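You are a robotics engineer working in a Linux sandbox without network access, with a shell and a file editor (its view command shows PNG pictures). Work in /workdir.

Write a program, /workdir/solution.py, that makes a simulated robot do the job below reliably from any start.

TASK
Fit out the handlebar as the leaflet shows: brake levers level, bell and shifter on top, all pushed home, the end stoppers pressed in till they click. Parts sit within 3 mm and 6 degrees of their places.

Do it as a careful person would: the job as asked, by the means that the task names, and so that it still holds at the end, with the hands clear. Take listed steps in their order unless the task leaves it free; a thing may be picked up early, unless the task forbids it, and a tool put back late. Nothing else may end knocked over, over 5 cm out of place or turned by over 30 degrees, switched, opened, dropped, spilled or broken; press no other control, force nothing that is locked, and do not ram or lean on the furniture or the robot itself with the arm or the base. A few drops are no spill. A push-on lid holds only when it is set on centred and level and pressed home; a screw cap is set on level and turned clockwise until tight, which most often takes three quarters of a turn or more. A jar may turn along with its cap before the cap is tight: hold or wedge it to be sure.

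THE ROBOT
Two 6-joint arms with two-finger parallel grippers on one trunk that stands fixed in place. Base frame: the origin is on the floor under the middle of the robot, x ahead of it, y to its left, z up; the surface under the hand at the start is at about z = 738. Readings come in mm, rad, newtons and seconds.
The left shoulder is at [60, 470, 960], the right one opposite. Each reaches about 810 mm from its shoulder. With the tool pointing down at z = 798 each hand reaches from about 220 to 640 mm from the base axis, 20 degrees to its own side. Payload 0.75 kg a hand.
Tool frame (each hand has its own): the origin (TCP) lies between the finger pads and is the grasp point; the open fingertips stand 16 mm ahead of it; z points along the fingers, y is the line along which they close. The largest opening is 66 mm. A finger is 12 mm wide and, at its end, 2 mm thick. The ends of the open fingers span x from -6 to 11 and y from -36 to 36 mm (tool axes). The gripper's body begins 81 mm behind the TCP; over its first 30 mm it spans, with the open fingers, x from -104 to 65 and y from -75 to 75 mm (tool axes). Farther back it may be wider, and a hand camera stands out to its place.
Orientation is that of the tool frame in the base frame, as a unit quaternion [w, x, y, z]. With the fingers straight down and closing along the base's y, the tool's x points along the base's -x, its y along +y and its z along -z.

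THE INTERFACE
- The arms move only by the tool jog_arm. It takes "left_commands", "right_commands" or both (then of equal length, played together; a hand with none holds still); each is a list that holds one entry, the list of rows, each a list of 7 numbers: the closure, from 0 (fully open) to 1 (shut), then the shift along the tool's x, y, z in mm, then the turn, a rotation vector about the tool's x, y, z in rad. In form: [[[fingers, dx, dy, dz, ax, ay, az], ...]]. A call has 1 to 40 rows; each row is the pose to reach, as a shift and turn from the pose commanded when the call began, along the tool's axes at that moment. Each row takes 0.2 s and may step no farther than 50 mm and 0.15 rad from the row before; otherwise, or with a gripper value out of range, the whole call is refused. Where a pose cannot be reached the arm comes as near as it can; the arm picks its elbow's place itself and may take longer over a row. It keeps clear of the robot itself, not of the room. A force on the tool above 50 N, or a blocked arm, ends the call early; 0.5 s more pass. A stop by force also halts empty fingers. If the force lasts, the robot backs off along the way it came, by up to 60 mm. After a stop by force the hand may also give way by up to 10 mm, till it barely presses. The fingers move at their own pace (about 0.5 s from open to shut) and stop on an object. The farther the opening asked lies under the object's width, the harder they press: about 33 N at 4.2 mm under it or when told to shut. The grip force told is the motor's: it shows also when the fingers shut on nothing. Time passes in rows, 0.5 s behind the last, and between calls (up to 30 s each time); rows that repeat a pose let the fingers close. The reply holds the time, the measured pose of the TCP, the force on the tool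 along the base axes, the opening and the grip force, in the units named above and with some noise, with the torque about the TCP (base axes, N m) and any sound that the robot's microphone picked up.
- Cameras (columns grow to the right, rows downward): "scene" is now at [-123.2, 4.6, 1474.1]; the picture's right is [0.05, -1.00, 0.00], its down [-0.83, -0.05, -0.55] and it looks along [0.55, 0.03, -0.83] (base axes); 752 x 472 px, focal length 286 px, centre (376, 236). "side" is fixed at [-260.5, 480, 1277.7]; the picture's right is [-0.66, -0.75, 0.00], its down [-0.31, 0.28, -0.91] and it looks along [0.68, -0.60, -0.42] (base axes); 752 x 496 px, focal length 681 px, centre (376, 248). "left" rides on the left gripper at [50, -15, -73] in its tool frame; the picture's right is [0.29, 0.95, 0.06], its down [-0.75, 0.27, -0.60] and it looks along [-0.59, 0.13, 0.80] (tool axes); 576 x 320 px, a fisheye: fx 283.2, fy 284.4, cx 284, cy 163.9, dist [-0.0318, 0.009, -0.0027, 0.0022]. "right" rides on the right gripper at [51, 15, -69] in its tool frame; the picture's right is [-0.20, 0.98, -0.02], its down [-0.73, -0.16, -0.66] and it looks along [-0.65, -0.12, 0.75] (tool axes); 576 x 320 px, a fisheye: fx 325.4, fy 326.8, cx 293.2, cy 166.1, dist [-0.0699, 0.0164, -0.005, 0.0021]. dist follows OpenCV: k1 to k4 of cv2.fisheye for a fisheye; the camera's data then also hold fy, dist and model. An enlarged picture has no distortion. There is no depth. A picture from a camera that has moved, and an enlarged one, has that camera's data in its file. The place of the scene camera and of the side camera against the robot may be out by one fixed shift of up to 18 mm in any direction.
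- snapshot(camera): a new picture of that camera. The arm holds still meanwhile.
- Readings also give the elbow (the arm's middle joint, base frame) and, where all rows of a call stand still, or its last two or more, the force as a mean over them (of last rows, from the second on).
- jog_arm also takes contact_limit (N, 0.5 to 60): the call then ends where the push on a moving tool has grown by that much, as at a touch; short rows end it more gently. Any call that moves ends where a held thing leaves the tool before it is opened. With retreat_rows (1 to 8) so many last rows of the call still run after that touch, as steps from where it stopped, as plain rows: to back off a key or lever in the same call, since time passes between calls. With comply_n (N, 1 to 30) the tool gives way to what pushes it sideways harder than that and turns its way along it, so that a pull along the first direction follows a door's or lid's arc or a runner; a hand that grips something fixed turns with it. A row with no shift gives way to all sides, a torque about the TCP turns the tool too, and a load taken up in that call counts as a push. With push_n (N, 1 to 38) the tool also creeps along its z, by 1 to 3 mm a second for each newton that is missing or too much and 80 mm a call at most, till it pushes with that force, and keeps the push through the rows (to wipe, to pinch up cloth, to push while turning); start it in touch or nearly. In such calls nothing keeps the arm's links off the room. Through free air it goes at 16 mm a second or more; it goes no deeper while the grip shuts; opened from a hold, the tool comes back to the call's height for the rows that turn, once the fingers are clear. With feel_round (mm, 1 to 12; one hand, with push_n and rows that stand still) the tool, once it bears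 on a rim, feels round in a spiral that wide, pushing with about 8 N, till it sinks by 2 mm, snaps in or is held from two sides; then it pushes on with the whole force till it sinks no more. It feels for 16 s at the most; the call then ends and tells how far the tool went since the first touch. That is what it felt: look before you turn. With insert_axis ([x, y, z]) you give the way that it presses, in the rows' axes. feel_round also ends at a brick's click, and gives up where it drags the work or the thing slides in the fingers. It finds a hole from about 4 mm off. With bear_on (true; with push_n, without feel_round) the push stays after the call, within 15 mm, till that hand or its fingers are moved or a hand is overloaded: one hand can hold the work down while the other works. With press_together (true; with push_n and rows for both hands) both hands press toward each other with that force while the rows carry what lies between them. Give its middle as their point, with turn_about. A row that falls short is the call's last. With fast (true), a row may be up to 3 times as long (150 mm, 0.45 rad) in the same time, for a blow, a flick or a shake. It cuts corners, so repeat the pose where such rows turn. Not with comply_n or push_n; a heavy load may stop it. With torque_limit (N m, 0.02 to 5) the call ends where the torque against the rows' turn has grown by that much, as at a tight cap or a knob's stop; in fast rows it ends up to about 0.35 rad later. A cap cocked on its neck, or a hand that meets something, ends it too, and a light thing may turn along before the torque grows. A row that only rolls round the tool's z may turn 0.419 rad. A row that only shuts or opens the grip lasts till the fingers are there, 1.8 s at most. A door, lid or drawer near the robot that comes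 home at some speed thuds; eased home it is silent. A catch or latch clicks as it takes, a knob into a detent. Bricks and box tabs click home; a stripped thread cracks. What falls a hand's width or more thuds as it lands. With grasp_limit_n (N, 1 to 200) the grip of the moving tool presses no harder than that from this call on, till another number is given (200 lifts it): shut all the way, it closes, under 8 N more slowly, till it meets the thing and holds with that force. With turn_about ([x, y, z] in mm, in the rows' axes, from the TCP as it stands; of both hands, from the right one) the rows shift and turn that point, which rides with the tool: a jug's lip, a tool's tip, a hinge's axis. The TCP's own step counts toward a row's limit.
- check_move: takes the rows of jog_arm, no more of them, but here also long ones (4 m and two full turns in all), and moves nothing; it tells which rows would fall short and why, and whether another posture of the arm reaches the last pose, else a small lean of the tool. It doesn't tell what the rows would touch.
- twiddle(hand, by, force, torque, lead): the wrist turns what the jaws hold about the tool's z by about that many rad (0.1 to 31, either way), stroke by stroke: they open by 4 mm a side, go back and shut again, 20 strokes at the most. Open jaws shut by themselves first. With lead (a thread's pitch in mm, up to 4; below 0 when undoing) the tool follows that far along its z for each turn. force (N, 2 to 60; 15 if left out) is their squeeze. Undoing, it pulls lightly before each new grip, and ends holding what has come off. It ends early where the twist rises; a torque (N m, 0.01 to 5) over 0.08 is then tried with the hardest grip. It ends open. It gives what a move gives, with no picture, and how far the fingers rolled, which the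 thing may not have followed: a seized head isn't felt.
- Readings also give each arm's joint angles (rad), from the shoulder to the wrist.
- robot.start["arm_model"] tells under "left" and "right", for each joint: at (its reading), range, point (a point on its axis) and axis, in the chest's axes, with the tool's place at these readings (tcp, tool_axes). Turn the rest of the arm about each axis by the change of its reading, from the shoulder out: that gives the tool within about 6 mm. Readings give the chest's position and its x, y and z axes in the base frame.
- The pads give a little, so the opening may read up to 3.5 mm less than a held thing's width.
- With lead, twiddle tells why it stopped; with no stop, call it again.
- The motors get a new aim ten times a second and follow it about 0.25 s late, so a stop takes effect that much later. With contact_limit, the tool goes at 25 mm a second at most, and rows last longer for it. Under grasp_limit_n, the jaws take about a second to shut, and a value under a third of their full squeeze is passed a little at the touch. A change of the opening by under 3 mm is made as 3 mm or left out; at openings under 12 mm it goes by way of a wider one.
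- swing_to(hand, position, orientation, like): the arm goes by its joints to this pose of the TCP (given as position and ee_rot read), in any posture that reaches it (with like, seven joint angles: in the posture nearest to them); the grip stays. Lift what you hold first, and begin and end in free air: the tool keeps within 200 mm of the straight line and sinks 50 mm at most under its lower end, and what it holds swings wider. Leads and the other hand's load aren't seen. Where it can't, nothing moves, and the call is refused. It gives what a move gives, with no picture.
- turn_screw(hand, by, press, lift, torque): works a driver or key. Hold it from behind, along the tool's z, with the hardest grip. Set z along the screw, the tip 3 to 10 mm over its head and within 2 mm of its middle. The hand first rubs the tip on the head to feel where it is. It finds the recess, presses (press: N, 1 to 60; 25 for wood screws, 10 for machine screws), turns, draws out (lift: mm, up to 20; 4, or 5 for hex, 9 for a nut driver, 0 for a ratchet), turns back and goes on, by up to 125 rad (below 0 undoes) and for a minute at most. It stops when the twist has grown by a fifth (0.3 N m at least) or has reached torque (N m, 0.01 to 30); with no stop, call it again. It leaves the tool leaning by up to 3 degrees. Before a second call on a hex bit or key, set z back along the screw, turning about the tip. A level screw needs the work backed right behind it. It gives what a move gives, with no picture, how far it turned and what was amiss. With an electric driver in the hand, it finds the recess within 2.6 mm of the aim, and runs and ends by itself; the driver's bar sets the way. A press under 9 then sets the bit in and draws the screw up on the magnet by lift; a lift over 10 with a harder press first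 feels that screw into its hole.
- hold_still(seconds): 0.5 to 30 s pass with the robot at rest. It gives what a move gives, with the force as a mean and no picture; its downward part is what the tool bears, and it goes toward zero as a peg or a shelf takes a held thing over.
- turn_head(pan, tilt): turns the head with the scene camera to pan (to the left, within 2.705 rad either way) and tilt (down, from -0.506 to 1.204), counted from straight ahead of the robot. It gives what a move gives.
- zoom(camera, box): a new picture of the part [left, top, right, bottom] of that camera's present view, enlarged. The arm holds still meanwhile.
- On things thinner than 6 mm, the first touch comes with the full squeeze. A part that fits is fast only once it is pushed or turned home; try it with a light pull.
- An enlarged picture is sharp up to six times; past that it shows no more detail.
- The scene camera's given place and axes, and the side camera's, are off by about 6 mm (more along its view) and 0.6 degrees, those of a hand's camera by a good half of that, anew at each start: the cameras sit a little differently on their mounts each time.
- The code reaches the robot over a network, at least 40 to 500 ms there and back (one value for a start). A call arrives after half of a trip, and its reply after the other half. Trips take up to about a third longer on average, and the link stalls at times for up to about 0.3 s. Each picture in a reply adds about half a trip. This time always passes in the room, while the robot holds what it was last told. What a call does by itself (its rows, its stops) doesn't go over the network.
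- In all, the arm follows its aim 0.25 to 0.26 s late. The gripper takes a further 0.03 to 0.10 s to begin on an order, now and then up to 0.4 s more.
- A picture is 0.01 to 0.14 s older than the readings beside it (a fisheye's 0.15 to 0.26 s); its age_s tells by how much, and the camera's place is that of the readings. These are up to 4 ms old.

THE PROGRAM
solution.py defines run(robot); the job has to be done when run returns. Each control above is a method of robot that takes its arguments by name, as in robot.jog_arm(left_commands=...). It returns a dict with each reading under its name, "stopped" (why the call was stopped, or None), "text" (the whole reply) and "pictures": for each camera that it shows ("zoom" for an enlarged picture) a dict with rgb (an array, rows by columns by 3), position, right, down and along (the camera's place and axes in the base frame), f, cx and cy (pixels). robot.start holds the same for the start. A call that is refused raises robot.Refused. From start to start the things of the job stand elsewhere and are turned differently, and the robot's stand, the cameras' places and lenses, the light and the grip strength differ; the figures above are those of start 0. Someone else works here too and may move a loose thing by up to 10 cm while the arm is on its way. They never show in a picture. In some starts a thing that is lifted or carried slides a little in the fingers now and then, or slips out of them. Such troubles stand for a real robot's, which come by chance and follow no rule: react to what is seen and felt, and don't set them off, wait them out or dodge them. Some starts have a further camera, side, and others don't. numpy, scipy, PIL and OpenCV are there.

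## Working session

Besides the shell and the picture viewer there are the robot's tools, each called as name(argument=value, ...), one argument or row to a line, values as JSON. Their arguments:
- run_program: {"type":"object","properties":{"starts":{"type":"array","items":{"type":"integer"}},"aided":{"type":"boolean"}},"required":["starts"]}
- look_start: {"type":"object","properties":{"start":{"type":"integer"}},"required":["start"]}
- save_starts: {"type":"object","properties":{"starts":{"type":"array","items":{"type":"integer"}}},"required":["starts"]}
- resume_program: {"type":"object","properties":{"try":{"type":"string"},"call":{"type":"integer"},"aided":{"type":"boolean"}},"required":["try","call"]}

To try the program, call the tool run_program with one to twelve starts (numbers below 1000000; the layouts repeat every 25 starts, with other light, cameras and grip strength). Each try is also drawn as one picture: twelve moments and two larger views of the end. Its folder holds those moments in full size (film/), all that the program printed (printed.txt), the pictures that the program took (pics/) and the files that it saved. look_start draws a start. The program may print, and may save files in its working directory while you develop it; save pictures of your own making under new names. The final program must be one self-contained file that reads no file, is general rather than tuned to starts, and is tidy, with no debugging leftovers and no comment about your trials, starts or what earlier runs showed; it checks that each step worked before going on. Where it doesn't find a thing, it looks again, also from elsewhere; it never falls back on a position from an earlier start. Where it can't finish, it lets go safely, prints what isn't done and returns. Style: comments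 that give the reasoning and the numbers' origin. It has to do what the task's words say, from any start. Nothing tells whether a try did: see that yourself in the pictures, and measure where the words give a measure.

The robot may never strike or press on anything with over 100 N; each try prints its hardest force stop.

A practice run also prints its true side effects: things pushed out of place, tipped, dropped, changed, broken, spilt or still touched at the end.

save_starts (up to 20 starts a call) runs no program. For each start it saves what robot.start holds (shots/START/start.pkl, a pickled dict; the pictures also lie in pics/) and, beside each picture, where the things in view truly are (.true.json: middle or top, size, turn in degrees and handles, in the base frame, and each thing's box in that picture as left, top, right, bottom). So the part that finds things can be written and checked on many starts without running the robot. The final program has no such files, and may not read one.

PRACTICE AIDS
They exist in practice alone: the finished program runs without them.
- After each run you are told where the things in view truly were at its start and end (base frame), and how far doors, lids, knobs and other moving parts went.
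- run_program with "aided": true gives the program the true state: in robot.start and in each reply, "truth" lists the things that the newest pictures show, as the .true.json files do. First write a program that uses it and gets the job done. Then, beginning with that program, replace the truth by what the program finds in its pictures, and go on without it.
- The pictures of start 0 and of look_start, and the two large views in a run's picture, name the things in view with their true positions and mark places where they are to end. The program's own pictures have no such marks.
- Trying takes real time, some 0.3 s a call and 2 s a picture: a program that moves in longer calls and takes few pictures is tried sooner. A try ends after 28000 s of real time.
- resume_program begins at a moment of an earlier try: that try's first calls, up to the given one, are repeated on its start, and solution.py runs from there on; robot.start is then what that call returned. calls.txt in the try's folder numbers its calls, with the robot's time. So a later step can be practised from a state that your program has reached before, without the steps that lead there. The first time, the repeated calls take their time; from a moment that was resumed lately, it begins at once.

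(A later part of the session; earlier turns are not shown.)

```bash
cd /workdir && cat src/f_part.py
```

```text
# ------------------------------------------------------------------- parts

def sided(pose, side):
    """A pose on the left half, or its mirror image for side -1."""
    mirror = np.diag([1, side, 1, 1])
    return mirror @ pose @ mirror


def leaning(back, out=0.0, spin=0.0):
    """A left hand that points down with its camera outboard, spun, then leant outboard and back."""
    down = frame(axes=np.transpose([Y, X, -Z]))
    return turn(-back * DEG * Y) @ turn(-out * DEG * X) @ turn(spin * DEG * Z) @ down


def on_bar(side, y, back=0.0):
    return frame(BAR + side * y * Y) @ turn(-back * DEG * Y)


def roll(pose):
    """By how many degrees a pose is rolled back about the bar."""
    return np.arctan2(pose[2, 0], pose[0, 0]) / DEG


class Grasp:
    """The hand's pose in a part's frame, the width of what it pinches, and how far it opens before."""

    def __init__(self, pose, width, opening, cost=0.0):
        self.pose, self.width, self.opening, self.cost = pose, width, opening, cost


class Part:
    """A part of the kit. Its pose is in the board's frame, in the hand's or, on the bar, in the stand's.

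    front is how far it reaches inward from its origin, home the origin's final place along the bar.
    With the grasps it can be mounted; the handles serve only to lay it right.
    """

    def __init__(self, kind, side, skins, cradle, front, home, grasps, handles):
        self.kind, self.side, self.front, self.home = kind, side, front, home
        self.name = f"{'left' if side > 0 else 'right'} {kind}"
        self.skins = skins if side > 0 else mirrored(skins)
        self.shape = Shape(self.skins)
        self.centre = self.shape.cloud.mean(0)
        self.pose = self.cradle = sided(cradle, side)
        self.grasps, self.handles = ([Grasp(sided(g.pose, side), g.width, g.opening, g.cost) for g in some]
                                     for some in (grasps, handles))
        self.round = kind in ('collar', 'grip', 'stopper')
        self.latches = kind not in ('collar', 'grip')
        # The turns that leave it looking the same.
        self.twins = [turn(spin * DEG * Y) @ turn(flip * np.pi * Z)
                      for spin in range(0, 360 if self.round else 1, 10) for flip in range(2 - self.latches)]
        self.holder = self.grasp = None
        self.threaded = self.mounted = self.lost = self.sought = False
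        self.back = 0

    def place(self, arm):
        """The pose in the stand's frame, as far as that arm knows it."""
        if self.holder:
            return self.holder.hand() @ self.pose
        return self.pose if self.threaded else arm.board() @ self.pose

    def middle(self, arm):
        return apply(self.place(arm), self.centre)

    def leave(self):
        """Notes that the hand no longer holds it."""
        arm = self.holder
        self.pose = self.on_axis() if self.threaded else inv(arm.board()) @ self.place(arm)
        self.holder = None

    def hand_for(self, y):
        """Where the hand has to be for the held part to sit on the bar at y."""
        return on_bar(self.side, y, self.back) @ inv(self.pose)

    def along(self):
        return self.side * self.place(self.holder)[1, 3]

    def on_axis(self):
        """The held part's pose once the bar has drawn it onto its axis.

        Pinched off the axis, it pivots between the fingers; within some 6 mm of it, it just shifts.
        """
        place, pinch = self.place(self.holder), self.holder.hand()[:3, 3]
        was, now = (pinch - place[:3, 3]) * [1, 0, 1], (pinch - BAR) * [1, 0, 1]
        pivot = 0 if self.round else np.cross(now, was)[1] / (was @ now + 6 ** 2)
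        return on_bar(self.side, self.along(), roll(place) + pivot / DEG)

    def askew(self):
        return 0 if self.round else abs(roll(self.on_axis() if self.holder else self.pose))

    def grounded(self, pose, x, y):
        """That pose, shifted so that the part's middle is over x, y and its lowest point on the ground."""
        middle = apply(pose, self.centre)
        lowest = apply(pose, self.shape.points)[:, 2].min()
        return shift(x - middle[0], y - middle[1], ground(np.array([x, y])) - lowest) @ pose

    def attitudes(self):
        """All ways in which it may lie or lean: a lever face up or down, other parts anyhow."""
        if self.kind == 'lever':
            tilts = [turn(pitch * DEG * Y) @ turn((face + cant) * DEG * X)
                     for face, cant, pitch in product((0, 180), (-16, 0, 16), (-5, 12, 28))]
        else:
            tilts = [turn(cant * X) @ turn(spin * Y) for cant in np.radians(np.linspace(-90, 90, 9))
                     for spin in np.linspace(0, 2 * np.pi, 1 if self.round else 1 + int(14 * np.cos(cant)), False)]
        return [turn(yaw * DEG * Z) @ tilt
                for tilt in tilts for yaw in range(0, 360, 8 if self.shape.radius > 55 else 20)]


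def leaflet_order():
    def across(y, depth, opening, *leans):
        """Across a ring, with the fingertips depth past its axis."""
        return [Grasp(shift(y=y) @ leaning(back, out) @ shift(z=depth), 32, opening) for back, out in leans]

    def over_top(height, width, opening):
        """On the dome or dial, closing along the bar, so that a finger pushes it and not friction."""
        return [Grasp(shift(z=height) @ turn(-spin * DEG * Z) @ leaning(back, 0, 90) @ shift(z=7), width, opening)
                for spin, back in ((0, 30), (0, 40), (15, 40), (15, 48), (15, 55))]

    def all_round(body, width, stride=15):
        """From every side across a body that is round about its z; deep grasps hold better."""
        return [Grasp(body @ turn(spin * DEG * Z) @ turn(lean * DEG * Y) @ shift(z=depth), width, width + 12, cost)
                for spin in range(0, 360, stride) for lean in np.arange(0, 360, 7.5)
                for depth, cost in ((6, 0), (2.5, 0.25))]

    hoop = turn(np.pi / 2 * X)
    lever = (lever_skins(), frame((-36.7, 165.6, 30.3), rot(np.radians([18.5, 22.5, 0]))), 9, 94.2,
             across(0, 4, 38, (50, 0), (50, 10), (50, -8), (50, 20)),
             all_round(hoop, 32) + all_round(shift(23), 19, 180))
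    bell = (bell_skins(), shift(-45, 70, 21.7), 8, 111.2, over_top(26.5, 45, 62),
            all_round(shift(z=24), 45) + all_round(hoop, 32))
    shifter = (shifter_skins(), shift(-45, 70, 21.7), 8, 111.2, over_top(27.5, 34.5, 50),
               all_round(shift(z=26), 34.5) + all_round(hoop, 32))
    collar = ([ring(9.85)], shift(-120, 120, 26.6), 5, 124.7, across(8, 8, 46, (0, 31)), all_round(hoop, 32))
    grip = (grip_skins(), shift(-120, 225, 26.6), 54, 183.3, across(-10, 8, 48, (0, 10), (0, 0)), all_round(hoop, 32))
    stopper = (stopper_skins(), shift(-120, 49, 26.5), 18, 238.1, across(8, 7, 46, (0, 25)),
               all_round(shift(y=3.5) @ hoop, 32))
    return [Part(kind, side, *figures) for kind, figures, sides in (
        ('lever', lever, (1, -1)), ('bell', bell, (1,)), ('shifter', shifter, (-1,)),
        ('collar', collar, (1, -1)), ('grip', grip, (1, -1)), ('stopper', stopper, (1, -1))) for side in sides]
```

```bash
cd /workdir && cat src/g_job.py
```

```text
# ---------------------------------------------------------------- the job

LOOKOUT = shift(350, 420, 1080) @ leaning(0)    # base frame: high, and out of the head's sight of the board
HIGH = 190                                      # fingertips this high over the board clear the fitted bar
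FREE_SPOTS = [(-55, 30), (-55, 120), (-55, 250), (-55, -20), (-70, 205), (60, 190)]


class Job:
    def __init__(self, robot):
        self.robot = robot
        self.arms = {1: Arm(robot, 'left', 1), -1: Arm(robot, 'right', -1)}
        self.parts = leaflet_order()
        self.rebuild()

    def rebuild(self):
        """Mounted parts count as a piece of the stand."""
        skins = stand_skins() + [apply(shift(z=-0.3) @ on_bar(part.side, part.home, roll(part.pose)), skin)
                                 for part in self.parts if part.mounted for skin in part.skins]
        self.stand, self.kit = Shape(skins), Shape(skins + [BOARD])

    def loose(self, arm, but):
        return [(part.shape, part.place(arm)) for part in self.parts if part is not but and not part.mounted]

    def screens(self, arm, but=None):
        """What may hide that part, or else the stand, from the hand's camera."""
        things = self.loose(arm, but) + ([(self.stand, np.eye(4))] if but else [])
        return arm.finger_screens() + [(shape, inv(arm.camera()) @ pose) for shape, pose in things]

    def obstacles(self, arm, but):
        things = self.loose(arm, but) + [(self.stand, np.eye(4)), (CRADLES, arm.board())]
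        return np.concatenate([apply(pose, shape.cloud) for shape, pose in things])

    # Looking.

    def survey(self):
        """Finds the kit with the head; gives a picture of it and the camera's pose in the kit."""
        for side, arm in self.arms.items():
            arm.swing(sided(LOOKOUT, side))
        for pan, tilt, x in ((0, 0.87, 430), (0.15, 0.8, 530), (-0.15, 0.95, 330)):
            self.robot.turn_head(pan=pan, tilt=tilt)
            picture = self.robot.zoom(camera='scene', box=[176, 110, 576, 362])['pictures']['zoom']
            camera, view = picture_pose(picture), View(picture)
            guesses = [shift(x, y, z) @ turn(yaw * DEG * Z)
                       for y, z, yaw in product((-100, 100), (690, 715, 740), range(-27, 28, 3))]
            found = max((fit(view, self.kit, inv(camera) @ guess, scatter_of(20, (1, 1, 3)))
                         for guess in sweep(View(picture, 160 / picture['f']), camera, self.kit, guesses, 105)),
                        key=merit)
            if found.score > FAIR_FIT:
                return view, inv(found.pose)
        raise Trouble('the handlebar is not to be seen')

    def calibrate(self):
        """Each hand looks at the kit from four postures, and so learns how its readings err."""
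        view, camera = self.survey()
        kit = picture_pose(view.picture) @ scaled(inv(camera), 0.96)
        posts = (shift(-20, 300, 250) @ leaning(0), shift(-90, 110, 200) @ leaning(15, 0, 80),
                 shift(-60, 300, 150) @ leaning(40, -10), shift(-100, 250, 120) @ leaning(0))
        for arm in self.arms.values():
            arm.begin(frame(kit[:3, 3], rot(rotvec(kit) * Z)))
            seen = 0
            for post in 2 * posts:
                if seen < 4:
                    arm.travel(sided(post, arm.side))
                    view = arm.view(arm.hand()[:3, 3], 0.7)
                    seen += arm.learn_place(view, self.kit, self.screens(arm))
                    if seen in (2, 4):
                        arm.learn_bracket(view)
            self.park(arm)
            if seen < 4:
                raise Trouble(f'the {arm.name} hand does not see the handlebar')

    def look(self, arm, target, mm=0.7):
        """Takes a picture and finds in it the stand, which may have slid by about mm."""
        view = arm.view(target, 0.58)
        if not arm.learn_place(view, self.stand, self.screens(arm), (mm, 8)):
            raise Trouble('the handlebar is not to be seen')
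        return view

    def measure(self, arm, view, part, mm, degrees, prior=None, least=POOR_FIT):
        """Corrects a part's pose, which is unsure by mm and degrees, or thrice that if it has slid."""
        back, place = inv(arm.camera()), part.place(arm)
        scatter = scatter_of(mm, np.ones(3) * degrees * [1, 0.01 if part.round else 1, 1])
        near, far = (best_fit(view, part.shape, back @ (place if prior is None else prior), times ** 2 * scatter,
                              self.screens(arm, part)) for times in (1, 3))
        found = far if far.merit > 1.15 * abs(near.merit) else near
        if found.score < least:
            part.lost = not part.holder
            raise Trouble('it is not where it should be')
        part.pose = part.pose @ inv(back @ place) @ found.pose

    def inspect(self, part, spot, poses):
        """Looks for the part closely at that spot, and notes its pose if it is there."""
        for arm in (self.arms[part.side], self.arms[-part.side]):
            obstacles = self.obstacles(arm, part)
            for back, spin in product((55, 40, 20) if part.threaded else (10, 30, 50), (0, 90, 45)):
                hand = frame(spot) @ sided(leaning(back, 0, spin), arm.side) @ shift(12, 0, -25)
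                way = self.way_out(arm, hand, Grasp(None, 0, 0), obstacles, 1)
                if way:
                    arm.opening = WIDEST
                    arm.travel(*way[:0:-1])
                    found = recognise(arm.view(spot, 0.62), arm.camera(), part.shape, poses, 25,
                                      self.screens(arm, part))
                    place = arm.camera() @ found.pose
                    arm.travel(*way[2:])
                    self.park(arm)
                    if found.score > FAIR_FIT:
                        part.pose = place if part.threaded else inv(arm.board()) @ place
                    return found.score > FAIR_FIT
        return False

    def overviews(self):
        yield self.survey()
        for arm in self.arms.values():
            arm.travel(sided(shift(-60, 200, 260) @ leaning(15, -10), arm.side))
            view, camera = arm.view(apply(arm.hand(), 200 * Z), 0.9), arm.camera()
            self.park(arm)
            yield view, camera

    def find(self, part):
        """Seeks a part that has slipped out or been moved: on the bar, with the head, with each hand."""
        arm = self.arms[part.side]
        last = part.middle(arm)
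        if part.threaded:
            hung = [on_bar(part.side, abs(part.pose[1, 3]), back) for back in range(0, 1 if part.round else 360, 8)]
            if self.inspect(part, hung[0][:3, 3], hung):
                return
            part.threaded = False
        for view, camera in self.overviews():
            spots = [spot for spot in blots(view, camera, self.obstacles(arm, part))
                     if -200 < spot[0] < 190 and abs(spot[1]) < 420]
            for x, y, _ in sorted(spots, key=lambda spot: length(spot - last))[:10]:
                poses = [part.grounded(attitude, x, y) for attitude in part.attitudes()]
                found = recognise(view, camera, part.shape, poses, 25, [(self.stand, inv(camera))])
                if found.score > POOR_FIT and self.inspect(part, np.array([x, y, 15]), poses):
                    return
        raise Trouble('it is not to be found')

    # Planning.

    def way_out(self, arm, hand, grasp, obstacles, first=0):
        """A free way from that pose of the hand back along the fingers and up, or None.

        Under the bar it leads toward the robot before it rises. It is checked from pose number first on.
        """
        back = hand @ shift(z=-45)
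        for x in (back[0, 3], min(back[0, 3], -20)):
            way = [hand, back] + [frame((x, back[1, 3], max(z, back[2, 3])), hand[:3, :3]) for z in (85, HIGH)]
            poses = [blend(a, b, share) for a, b in zip(way[first:], way[first + 1:]) for share in (0, 0.5)]
            if all(arm.ease(pose) > 0.05 and not arm.hits(pose, obstacles, grasp.width, grasp.opening)
                   for pose in poses):
                return way
        return None

    def reaches(self, arm, part, place, grasp, obstacles):
        """Whether the hand can get to this grasp of the part at that place, and away again."""
        hand = place @ grasp.pose
        return (hand[2, 2] < -0.45 and arm.ease(hand) > 0.05
                and not arm.hits(hand, apply(place, part.shape.cloud), grasp.width, grasp.opening)
                and self.way_out(arm, hand, grasp, obstacles))

    def plan(self, part):
        """Chooses the grasp to mount it by, and a round part's roll, that leave the joints most room."""
        arm = self.arms[part.side]
        place, obstacles = part.place(arm), self.obstacles(arm, part)
        # Rolled, the fingers on the left collar would meet the bell's dome.
        backs = (0, 10, 20, -10, 30, 40, 50) if part.round and part.name != 'left collar' else (0,)
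        stations = np.linspace(BAR_END + part.front + 20, part.home, 4)
        choices = []
        for grasp in part.grasps:
            eases = [min(arm.ease(on_bar(part.side, y, back) @ grasp.pose) for y in stations) for back in backs]
            for twin in part.twins:
                steep = -(place @ twin @ grasp.pose)[2, 2] * part.round
                choices.append((min(max(eases), arm.ease(place @ twin @ grasp.pose)) + steep,
                                twin, grasp, backs[np.argmax(eases)]))
        for ease, twin, grasp, back in sorted(choices, key=lambda choice: -choice[0]):
            if self.reaches(arm, part, place @ twin, grasp, obstacles):
                part.pose, part.grasp, part.back = part.pose @ twin, grasp, back
                return True
        return False

    def places(self, part, grasp):
        """Yields where on the board a part held so might be set down, each with its cost.

        Best is its cradle. A part that cannot roll may also go to a free spot, and if it cannot be
        turned all the way upright, it is left to topple on from as far as the hand gets it.
        """
        for twin in part.twins:
            yield 0, part.cradle @ twin
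        if not part.round:
            spots = [(x, part.side * y) for x, y in FREE_SPOTS]
            tilts = [leaning(0, out) @ inv(grasp.pose) for out in range(-56, 57, 8)]
            for tilt in sorted(tilts, key=lambda pose: -pose[2, 2])[:4]:
                for (x, y), yaw in product(spots, range(0, 360, 45)):
                    pose = shift(x, y) @ turn(yaw * DEG * Z) @ part.grounded(tilt, 0, 0)
                    yield 1 + 2 * np.arccos(np.clip(pose[2, 2], -1, 1)) + 0.3 * length(rotvec(pose)), pose

    def plan_place(self, arm, part, grasps):
        """The best of these grasps for laying the part right, and the place to lay it."""
        obstacles = self.obstacles(arm, part)
        nearest = cKDTree(obstacles)
        choices = [(cost + grasp.cost, grasp, pose) for grasp in grasps for cost, pose in self.places(part, grasp)]
        for cost, grasp, pose in sorted(choices, key=lambda choice: choice[0]):
            place = shift(z=1) @ arm.board() @ pose
            if self.reaches(arm, part, place, grasp, obstacles) and (
                    cost < 1 or nearest.query(apply(place, part.shape.cloud[::9]))[0].min() > 8):
                return grasp, place
        return None, None

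    # Handling.

    def park(self, arm):
        here = arm.hand()
        arm.travel(shift(z=max(0, HIGH - here[2, 3])) @ here, sided(shift(-30, 260, 200) @ leaning(5), arm.side))

    def approach(self, arm, part):
        """Brings the open hand before the part and looks at it."""
        way = self.way_out(arm, part.place(arm) @ part.grasp.pose, part.grasp, self.obstacles(arm, part))
        arm.opening = part.grasp.opening
        arm.travel(*way[:0:-1])
        self.see_lying(arm, part, *((3, 3) if part.sought or part.threaded else ((10, 18, 1.5), (2, 2, 9))))

    def see_lying(self, arm, part, mm, degrees):
        middle = part.place(arm)[:3, 3]
        view = self.look(arm, middle, 2) if part.threaded else arm.view(middle, 0.58)
        self.measure(arm, view, part, mm, degrees, least=POOR_FIT if part.sought else FAIR_FIT)

    def take(self, arm, part):
        def hand(short):
            return part.place(arm) @ part.grasp.pose @ shift(z=-short)

        arm.move(hand(18), 8)
        self.see_lying(arm, part, 2, 2)
        arm.settle(hand(17), 2)
        arm.move(hand(0), 4, free=False)
        if arm.miss(hand(0)) > 1.3:
            arm.move(hand(0), free=False)
        if arm.miss(hand(0)) > 4:
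            raise Trouble('something keeps the fingers from it')
        arm.fingers(0)
        part.pose, part.holder = inv(arm.hand()) @ part.place(arm), arm
        # The fingers draw it to their middle.
        part.pose = shift(y=(inv(part.grasp.pose) - part.pose)[1, 3]) @ part.pose
        if abs(arm.width + 2 - part.grasp.width * arm.errors[SIZE]) > 5:
            part.leave()
            part.lost = True
            raise Trouble('the fingers did not shut on it squarely')

    def lift(self, part):
        """Takes the held part off the bar or the board, and sees how it sits in the fingers."""
        arm = part.holder
        if part.threaded:
            run = BAR_END + part.front + 30 - part.along()
            arm.move(shift(y=part.side * run) @ arm.hand(), 5, free=False)
            if part.along() < BAR_END + part.front:
                raise Trouble('it does not come off the bar')
            part.threaded = False
        else:
            arm.move(shift(z=45) @ arm.hand(), 9, free=False)
        self.check_hold(part)
        self.measure(arm, arm.view(part.place(arm)[:3, 3], 0.58), part, 2, 4)

    def rise(self, part, height):
        """The poses by which the held part gets up to that height, clear of the bar."""
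        here = part.holder.hand()
        if abs(here[1, 3]) < BAR_END + 25 and here[0, 3] < 130:
            here = shift(min(0, -20 - here[0, 3])) @ here
        return here, shift(z=height - here[2, 3]) @ here

    def set_down(self, part):
        arm = part.holder
        grasp, place = self.plan_place(arm, part, [part.grasp])
        hand = (arm.board() @ part.cradle if place is None else place) @ inv(part.pose)
        arm.travel(*self.rise(part, HIGH), shift(z=HIGH - hand[2, 3]) @ hand, shift(z=30) @ hand)
        arm.move(shift(z=12) @ hand, 5)
        arm.move(hand, 2, free=False)
        part.leave()
        part.lost = True
        self.let_go(arm)
        self.park(arm)

    def lay_right(self, part):
        """Picks up a part that cannot be mounted as it lies, and lays it down better."""
        for arm in (self.arms[part.side], self.arms[-part.side]):
            place, obstacles = part.place(arm), self.obstacles(arm, part)
            grasps = [grasp for grasp in part.handles if (part.threaded or abs((place @ grasp.pose)[2, 1]) < 0.35)
                      and self.reaches(arm, part, place, grasp, obstacles)]
            part.grasp, _ = self.plan_place(arm, part, grasps)
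            if part.grasp:
                self.approach(arm, part)
                self.take(arm, part)
                self.lift(part)
                return self.set_down(part)
        raise Trouble('it lies where no hand can take it')

    def let_go(self, arm):
        """Opens a little, if the hand holds anything, and draws it back along the fingers."""
        if arm.opening == 0 and arm.width > 5:
            arm.fingers(min(arm.width + 14, WIDEST))
        arm.move(arm.hand() @ shift(z=-45), 9, free=False)

    # Mounting.

    def check_hold(self, part):
        if part.holder.width < 10:
            raise Trouble('it slipped out')

    def see_held(self, part, slid=0.7, on_axis=False):
        arm = part.holder
        self.check_hold(part)
        view = self.look(arm, part.place(arm)[:3, 3], slid)
        if on_axis:
            self.measure(arm, view, part, (0.4, 2, 0.4), (1.5, 2.5, 1.5), part.on_axis())
        else:
            self.measure(arm, view, part, 1.5, 3)

    def offer(self, part):
        """Brings the part before the bar's end. The camera sees both, so its own errors drop out."""
        arm, mouth = part.holder, BAR_END + part.front
        arm.travel(*self.rise(part, 140), shift(-90, 0, 15) @ part.hand_for(mouth + 45), part.hand_for(mouth + 30))
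        self.see_held(part, 3)
        arm.move(part.hand_for(mouth + 10), 4)
        self.see_held(part)
        arm.move(part.hand_for(mouth + 3), 2)
        arm.settle(part.hand_for(mouth + 3), 1.2)
        part.threaded = True
        self.slide(part, mouth - 8, 1.5)

    def wiggle(self, part, radius):
        """Circles the part about the bar's axis while it bears lightly on whatever stops it."""
        arm, ahead = part.holder, part.hand_for(part.along() - 6)
        turns = np.arange(1, 25) / 8
        offsets = [rot(2 * np.pi * t * Y) @ (radius * min(t / 1.5, 1, 2 * (3 - t)) * X) for t in turns]
        arm.play([arm.solve(frame(offset) @ ahead) for offset in offsets], free=False)

    def slide(self, part, y, stride):
        for radius in (0, 1.3, 2, 3):
            if radius:
                self.wiggle(part, radius)
            part.holder.move(part.hand_for(y), stride, free=False)
            if part.along() < y + 3.5:
                return
            self.see_held(part)
        raise Trouble('it sticks')

    def thread(self, part):
        """Leads the part along the bar to 5 mm short of its place."""
        for advance in (12, 35, 45, 45, 45):
            if part.along() > part.home + 14:
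                self.slide(part, max(part.along() - advance, part.home + 5), 4)
                self.see_held(part, on_axis=True)

    def hold_bar(self, arm):
        """The stand is loose and slides from about 14 N on, so the other hand holds the bar."""
        hand = max((on_bar(arm.side, 200, back) @ sided(leaning(0, 10), arm.side) for back in (10, 20, 0, 30, 40)),
                   key=arm.ease)
        arm.opening = 50
        arm.travel(hand @ shift(z=-75), hand @ shift(z=-30))
        self.look(arm, BAR + arm.side * 150 * Y, 3)
        arm.move(hand @ shift(z=7), 6)
        arm.settle(hand @ shift(z=7), 1.5)
        arm.fingers(0)
        if arm.width < 15:
            raise Trouble('the other hand missed the bar')

    def press(self, arm, way, forces, enough):
        """Presses ever harder along the bar, against the other hand, till a click or enough(force)."""
        helper, clicks = self.arms[-arm.side], self.clicks()
        start, hold = arm.hand(), helper.hand()
        for newtons in forces:
            if newtons > 6:
                helper.bear(hold, -(newtons - 4) * way)
            arm.bear(shift(y=(arm.hand() - start)[1, 3]) @ start, newtons * way)
            if self.clicks() > clicks or enough(newtons):
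                break
        for easing in range(newtons - 8, 0, -10):
            arm.bear(arm.hand(), easing * way)
            helper.bear(helper.hand(), -max(easing - 4, 0) * way)
        for each in (arm, helper)[:1 + (newtons > 6)]:
            each.bear(each.hand(), 0 * way)

    def clicks(self):
        return sum(arm.clicks for arm in self.arms.values())

    def latch(self, part):
        """Presses a lever, the bell or the shifter over its detent, which locks whatever roll it has."""
        def strays(newtons):
            if newtons > 6:
                self.see_held(part, on_axis=True)
            return part.askew() > 3.5

        arm, inward = part.holder, -part.side * Y
        for first in (5, 8, 11, 11):
            clicks = self.clicks()
            # The roll is set on a run inward, which leaves each joint's friction taken up that way.
            for _ in range(2):
                if part.askew() > 1.8 and self.clicks() == clicks:
                    arm.move(part.hand_for(part.home + 16), 4, free=False)
                    arm.move(part.hand_for(part.home + 4), 3, free=False)
                    self.see_held(part, on_axis=True)
            if self.clicks() == clicks:
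                self.press(arm, inward, (2, *range(first, 34, 3)), strays)
            if self.clicks() > clicks:
                self.see_held(part, on_axis=True)
                if part.askew() < 4.5:
                    return
                self.press(arm, -inward, range(5, 30, 3), lambda _: part.along() > part.home + 3)
        raise Trouble('it does not latch level')

    def press_stopper(self, arm, part):
        """Fingers round the head would meet the grip, so the shut hand presses on it from outside."""
        # Leaning out by 19 degrees, the fingers' inner edge is upright, 5 mm from their middle.
        hand = max((on_bar(part.side, abs(part.pose[1, 3]) + 9.7 + 5, back) @ shift(z=-8)
                    @ sided(leaning(0, 19), part.side) for back in (0, 10, 20, 30, 40)), key=arm.ease)
        clicks = self.clicks()
        arm.opening = 0
        arm.travel(shift(0, 16 * part.side, 35) @ hand, shift(y=14 * part.side) @ hand)
        self.look(arm, part.pose[:3, 3])
        arm.move(shift(y=2 * part.side) @ hand, 3, free=False)
        self.press(arm, -part.side * Y, (3, *range(5, 36, 3)), lambda _: False)
        arm.move(shift(y=12 * part.side) @ arm.hand(), 6)
        self.let_go(arm)
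        if self.clicks() == clicks:
            raise Trouble('it does not click')

    def see_seated(self, arm, part):
        view = self.look(arm, part.pose[:3, 3], 2)
        self.measure(arm, view, part, (0.4, 2.5, 0.4), (1, 2.5, 1))

    def mount(self, part):
        arm, helper = self.arms[part.side], self.arms[-part.side]
        self.approach(arm, part)
        if not self.plan(part):
            raise Trouble('it cannot be taken as it lies')
        if part.latches:
            self.hold_bar(helper)
        clicks = self.clicks()
        self.take(arm, part)
        if not part.threaded:
            self.lift(part)
            self.offer(part)
        self.thread(part)
        if part.round:
            self.press(arm, -part.side * Y, (3, 5, 6, 6), lambda newtons: newtons > 3 and (
                part.along() < part.home + (5 if part.latches else 1)))
        else:
            self.latch(part)
        part.leave()
        self.let_go(arm)
        self.see_seated(arm, part)
        if part.kind == 'stopper' and self.clicks() == clicks:
            self.press_stopper(arm, part)
            arm.fingers(WIDEST)
            part.pose = on_bar(part.side, part.home)
            self.see_seated(arm, part)
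        if abs(abs(part.pose[1, 3]) - part.home) > 2.2:
            raise Trouble('it is not home')
        part.mounted = True
        self.rebuild()
        if part.latches:
            self.let_go(helper)
            self.park(helper)
        self.park(arm)

    def clear(self, part):
        """After a trouble: lays down what is held, and takes both hands away."""
        arm = part.holder
        if arm and arm.width < 10:
            part.leave()
            part.lost = True
        elif arm:
            with suppress(Trouble):
                if part.threaded:
                    self.lift(part)
            if part.threaded:
                part.leave()
                part.lost = True
            else:
                self.set_down(part)
        for side, arm in self.arms.items():
            if arm.hand()[2, 3] < HIGH - 20:
                self.let_go(arm)
                self.park(arm)
            arm.swing(sided(LOOKOUT, side))

    def fit_out(self, part):
        for attempt in range(10):
            if part.lost:
                self.find(part)
                part.lost, part.sought = False, True
            try:
                if self.plan(part):
                    return self.mount(part)
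                self.lay_right(part)
            except Trouble as trouble:
                print(f'{part.name}: {trouble}; trying again')
                self.clear(part)
        raise Trouble('it failed too often')
```

```bash
cd /workdir && cat dev/harness.py; for f in dev/t5.py dev/t6.py dev/t7.py dev/p1.py dev/lib.py mk.sh t.sh tr.sh dev/cp.txt ov.py; do echo "--- $f"; cat $f; done; ls dev_old/src_020; ls runs
```

```text
import pickle, os, sys, time, json, copy
np.set_printoptions(suppress=True,linewidth=200,precision=1)
LOG=[];FITS=[];N=[0]
class Rec:
    def __init__(s,robot):
        s.r=robot; s.start=robot.start; s.Refused=robot.Refused; s.truth=robot.start.get('truth')
    def __getattr__(s,n):
        f=getattr(s.r,n)
        def g(**k):
            N[0]+=1;r=f(**k)
            for p in r.get('pictures',{}).values(): p['n']=N[0]
            LOG.append((N[0],n,k,{a:b for a,b in r.items() if a!='pictures'}))
            if r.get('truth') and n in('zoom','snapshot'): s.truth=r['truth']
            extra=[l for l in r['text'].split('\n') if not l.startswith(('left_','right_','clock','chest','head','left joints','right joints')) and 'times; it has' not in l]
            if extra or r['stopped']: say('TEXT',n,r['stopped'],extra)
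            return r
        return g
def say(*a):
    with open('trace.txt','a') as f: print(N[0],*a,file=f)
KEPT={}
def keep(shape): KEPT[id(shape)]=shape;return shape.__dict__
_bf=best_fit
def best_fit(view,shape,prior,scatter,screens=()):
    t=time.process_time();f=_bf(view,shape,prior,scatter,screens)
    o=Outline(view,shape,f.pose,screens,4)
    FITS.append((view.picture.get('n'),o.pixels.astype(np.float32),f.score,len(shape.points),f.pose,prior,scatter,keep(shape),[(keep(a),b) for a,b in screens]))
    d=unstep(inv(prior)@f.pose)
    say('  fit',SHAPES.get(len(shape.points),'stand' if len(shape.points)>1500 else '?'),'%.2f n%d'%(f.score,f.count),d[:3],d[3:]/DEG,'chi %.1f'%np.sqrt(d@inv(scatter)@d),'sd',np.sqrt(np.diag(f.scatter))*np.r_[1,1,1,57,57,57],'%.1fs'%(time.process_time()-t))
    return f
SHAPES={len(p.shape.points):p.kind for p in leaflet_order()}
def push(self):
    """The force (N) with which the fingertips press, as the joints' springs tell it."""
    droop, play = (self.lag_terms(self.q, 1) * self.lags).T
    levers = self.chain(self.q)[1][:3].T / STIFFNESS[:, None]
    weighted = levers.T / (play ** 2 + 0.003 ** 2)
    force = np.linalg.solve(weighted @ levers + np.eye(3) / 20 ** 2, weighted @ (self.aim - self.q - droop))
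    return force @ self.kit[:3, :3]

Arm.push=push
_pl=Arm.play
def _play(self,path,*a,**k):
    r=_pl(self,path,*a,**k);g=self.hand(path[-1]);h=self.hand()
    say(self.name[0],sys._getframe(1).f_code.co_name,'at',h[:3,3],'err',(h-g)[:3,3],rotvec(h@inv(g))/DEG,'P',np.round(self.push()),'w',self.width,'q',np.round(self.q/DEG).astype(int))
    return r
Arm.play=_play
_be=Arm.bear
def _bear(self,g,force):
    r=_be(self,g,force);h=self.hand()
    say(self.name[0],'bear',force,'at',h[:3,3],'err',(h-g)[:3,3],rotvec(h@inv(g))/DEG,'P',np.round(self.push()),'F',np.round(self.reply[self.name+'_wrist_force']),'w',self.width)
    return r
Arm.bear=_bear
JOB=[None];_ji=Job.__init__
def _init(self,rb): _ji(self,rb);JOB[0]=self
Job.__init__=_init
def checkpoint(job,name):
    st=dict(n=N[0],arms={s:{k:v for k,v in a.__dict__.items() if k!='robot'} for s,a in job.arms.items()},
       parts=[{k:(v.side if isinstance(v,Arm) else v) for k,v in p.__dict__.items() if not isinstance(v,Shape) and not callable(v)} for p in job.parts],
       job={k:v for k,v in job.__dict__.items() if k not in('robot','arms','parts','stand')})
    pickle.dump(st,open(f'cp_{name}.pkl','wb'));say('CHECKPOINT',name)
def restore(rb,path):
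    st=pickle.load(open(path,'rb'));N[0]=st['n'];now=rb.start
    rb.start=pickle.load(open('/workdir/shots/0/start.pkl','rb'));job=Job(rb);rb.start=now
    job.__dict__.update(st['job'])
    for s,a in job.arms.items(): a.__dict__.update(st['arms'][s])
    for p,d in zip(job.parts,st['parts']):
        p.pose=d['pose'];p.holder=job.arms.get(d['holder'])
        for k in d:
            if k not in('pose','holder','front','home','kind','name','round','grasps','opening','skins'): setattr(p,k,d[k])
    job.rebuild()
    return job
def where(part,t=''):
    p=part.place(JOB[0].arms[part.side])
    say('PART',part.name,t,p[:3,3]-BAR,'axis',p[[0,2],1]/DEG,'roll %.1f'%(np.arctan2(-p[2,0],p[0,0])/DEG))
_me=Job.measure
def _measure(self,arm,view,part,*a,**k):
    r=_me(self,arm,view,part,*a,**k);where(part,truly(part,arm));return r
Job.measure=_measure
def truly(part,arm):
    tr=JOB[0].robot.truth
    if not tr: return ''
    c=apply(arm.kit@step(arm.errors[KIT]),arm.errors[SIZE]*apply(inv(arm.board())@part.place(arm),part.shape.middle))
    t=[t for t in tr if t['name'].endswith(part.kind)]
    if not t: return ''
    t=min(t,key=lambda t:length(np.array(t['centre'])-c));h=np.diff(t['foot_top_z'])[0]
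    return '(true %s%s)'%(np.array(t['centre']).astype(int),'' if part.round else ' |roll| %.1f'%((h-t['size'][1]-abs(t['tilt']-90)*DEG*t['size'][2])/t['size'][0]/DEG))
def run(robot):
    rb=Rec(robot)
    try: main(rb)
    finally: pickle.dump((LOG,FITS),open('log.pkl','wb'))
--- dev/t5.py
def main(rb):
    job=Job(rb);job.survey()
    for a in job.arms.values():
        job.calibrate(a)
    checkpoint(job,'cal')
    try:
        for p in job.parts:
            job.mount(p);checkpoint(job,p.name.replace(' ','_'))
    except Trouble as t: print(N[0],p.name,t);say('TROUBLE',p.name,t)
--- dev/t6.py
def main(rb):
    cp=open('/workdir/dev/cp.txt').read().split()
    clock=rb.start['clock']
    job=restore(rb,min(cp,key=lambda c:abs(max(a['reply']['clock'] for a in pickle.load(open(c,'rb'))['arms'].values())-clock)))
    try:
        for p in job.parts:
            if not p.mounted: job.mount(p);checkpoint(job,p.name.replace(' ','_'))
    except Trouble as t: print(N[0],p.name,t);say('TROUBLE',p.name,t)
--- dev/t7.py
def main(rb):
    job=Job(rb);job.survey();rng=np.random.default_rng(int(abs(rb.start['left_position'][0])*10))
    for a in job.arms.values(): job.calibrate(a)
    checkpoint(job,'cal')
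    for p in job.parts:
        a=job.arms[p.side]
        try: job.pick(p)
        except Trouble as t: print(p.name,t)
        else:
            here=a.hand();u=rng.choice([0,0,1,2]);m=BAR_END+p.front
            if u: a.travel(blend(shift(z=140-here[2,3])@here,shift(-90,0,15)@p.hand_for(m+45),rng.random()*(u-1)))
            say('DROP',p.name,u,p.place(a)[:3,3]);a.fingers(p.opening)
        p.holder=None;p.pose=shift(0,0,-500);job.park(a);a.fingers(66)
    checkpoint(job,'dropped');CAM={}
    for side,a in job.arms.items():
        for x,y,z in((-110,270,110),(-110,140,110),(-20,250,110),(-30,130,110),(-30,330,200)):
            a.travel(sided(shift(x,y,z)@leaning(0),side));v=a.view(a.hand()[:3,3],.8);a.learn_place(v,STAND_AND_BOARD,a.finger_screens());CAM[N[0]]=a.camera()
        a.swing(sided(shift(350,420,1080)@leaning(0),side))
    rb.zoom(camera='scene',box=[126,79,626,393]);rb.zoom(camera='scene',box=[236,170,516,345])
    checkpoint(job,'end');pickle.dump(CAM,open('cam.pkl','wb'))
--- dev/p1.py
exec(open('/workdir/dev/lib.py').read())
for run in sorted(glob.glob('/workdir/runs/01[89]*')):
    class R: start=pickle.load(open('/workdir/shots/0/start.pkl','rb'))
    if 'job' not in dir(): job=Job(R)
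    st=pickle.load(open(run+'/cp_cal.pkl','rb'));out=[];t=time.time()
    for s,a in job.arms.items(): a.__dict__.update(st['arms'][s])
    for p in job.parts: p.mounted=False;p.pose=p.cradle
    job.rebuild();L,F=pickle.load(open(run+'/log.pkl','rb'));first=[f for f in F if f[6][0,0]==100]
    for p,f in zip(job.parts,first): p.pose=p.cradle@inv(f[5])@f[4]
    for p in job.parts:
        ok=job.plan(p);a=job.arms[p.side]
        out.append('%d/%d/%d'%(p.grasps.index(p.grasp),p.back,roll(p.pose)*p.round) if ok else 'NO-'+p.kind);p.mounted=True;p.pose=on_bar(p.side,p.home);job.rebuild()
    print(run.split('start')[1],' '.join(out),'%.0fs'%(time.time()-t))
--- dev/lib.py
import sys,json,glob,time,pickle,os
for f in sorted(glob.glob('/workdir/src/*.py'))+['/workdir/dev/load.py']: exec(compile(open(f).read(),f,'exec'))
np.set_printoptions(suppress=True,linewidth=200,precision=2)
def campose(p): return frame(p['position'],Rotation.from_matrix(np.c_[p['right'],p['down'],p['along']]).as_matrix())
def draw(view,items,gam=0.7,sc=1,screens=()):
    im=cv2.resize((255*(view.rgb/255.)**gam).astype(np.uint8),None,fx=sc,fy=sc,interpolation=cv2.INTER_CUBIC)
    for i,(sh,T) in enumerate(items):
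        o=Outline(view,sh,T,[x for j,x in enumerate(items) if j!=i]+list(screens),5/sc)
        for p,r in zip(o.pixels,o.rim):
            u,v=np.round((p+.5)*sc-.5).astype(int); im[v:v+2,u:u+2]=(255,0,0) if r else (0,255,255)
    return im
def truthframe(truth):
    b=[x for x in truth if x['name']=='handlebar board'][0];st=[x for x in truth if x['name']=='handlebar stand'][0]
    return frame(b['centre'][:2]+[st['foot_top_z'][0]],rot([0,0,(b['yaw']+90)*DEG])),b['size'][0]/620
--- mk.sh
#!/bin/bash
cd /workdir; cat src/[a-h]*.py dev/harness.py dev/$1.py > solution.py; python -m py_compile solution.py
--- t.sh
#!/bin/bash
/workdir/tr.sh $1 $2 $3 | sed 's/ sd \[.*//; s/ q \[.*//; s/ F \[[^]]*\]//' | cut -c1-140
--- tr.sh
#!/bin/bash
d=$1; if [ "$d" = "." ]; then d=$(ls -d /workdir/runs/* | tail -1); else d=$(ls -d /workdir/runs/$d /workdir/runs/$d* 2>/dev/null | head -1); fi
awk -v a=${2:-0} -v b=${3:-99999} '$1>=a && $1<=b' $d/trace.txt | tr -s ' ' | sed 's/\[ /[/g; s/ \]/]/g; s/\.\([] ]\)/\1/g'
--- dev/cp.txt
/workdir/runs/016_start9/cp_right_grip.pkl /workdir/runs/016_start18/cp_right_lever.pkl
--- ov.py
import sys,pickle,glob,cv2,numpy as np,os
# usage: ov.py run first last [scale cols]
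run=sys.argv[1]
if run=='.': run=sorted(glob.glob('/workdir/runs/*'))[-1]
elif not os.path.isdir(run): run=sorted(glob.glob('/workdir/runs/'+run+'*'))[0]
a,b=int(sys.argv[2]),int(sys.argv[3]);sc=float(sys.argv[4]) if len(sys.argv)>4 else .6;cols=int(sys.argv[5]) if len(sys.argv)>5 else 5
L,F=pickle.load(open(run+'/log.pkl','rb'));ims=[]
files=sorted((int(os.path.basename(f).split('_')[0]),f) for f in glob.glob(run+'/pics/*.png'))
zs=[l[0] for l in L if l[1] in('zoom','snapshot')];files=files[-len(zs):]
for n,(m,f) in zip(zs,files):
    if not a<=n<=b: continue
    im=cv2.imread(f);im=(255*(im/255.)**.7).astype(np.uint8);im=cv2.resize(im,None,fx=sc,fy=sc,interpolation=cv2.INTER_AREA if sc<1 else cv2.INTER_CUBIC);t=str(n)
    for k,x in enumerate([x for x in F if x[0]==n]):
        t+=' %.2f'%x[2]
        if len(sys.argv)>6: continue
        for u,v in np.round((x[1]+.5)*sc-.5).astype(int): im[v:v+1+(sc>.9),u:u+1+(sc>.9)]=[(0,0,255),(0,255,0),(255,0,255),(255,255,0)][k%4]
    cv2.putText(im,t,(3,14),0,.5,(255,0,255),2);ims.append(im)
h=max(i.shape[0] for i in ims);w=max(i.shape[1] for i in ims);cols=min(cols,len(ims));W=np.zeros((h*((len(ims)+cols-1)//cols),w*cols,3),np.uint8)
for j,i in enumerate(ims): W[h*(j//cols):h*(j//cols)+i.shape[0],w*(j%cols):w*(j%cols)+i.shape[1]]=i
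cv2.imwrite('/workdir/v/o.png',W)
a_geom.py
b_mesh.py
c_kit.py
d_fit.py
e_arm.py
f_job.py
003_start4
004_start9
005_start9
006_start9
007_start18
007_start4
007_start9
008_start9
009_start9
010_start9
011_start9
012_start9
013_start9
014_start9
015_start9
016_start18
016_start9
017_start9
018_start0
018_start1
018_start18
018_start2
018_start3
018_start5
018_start6
018_start7
019_start1
019_start10
019_start11
019_start12
019_start13
019_start14
019_start15
019_start16
019_start17
019_start19
019_start23
019_start8
020_start0
020_start10
020_start17
```

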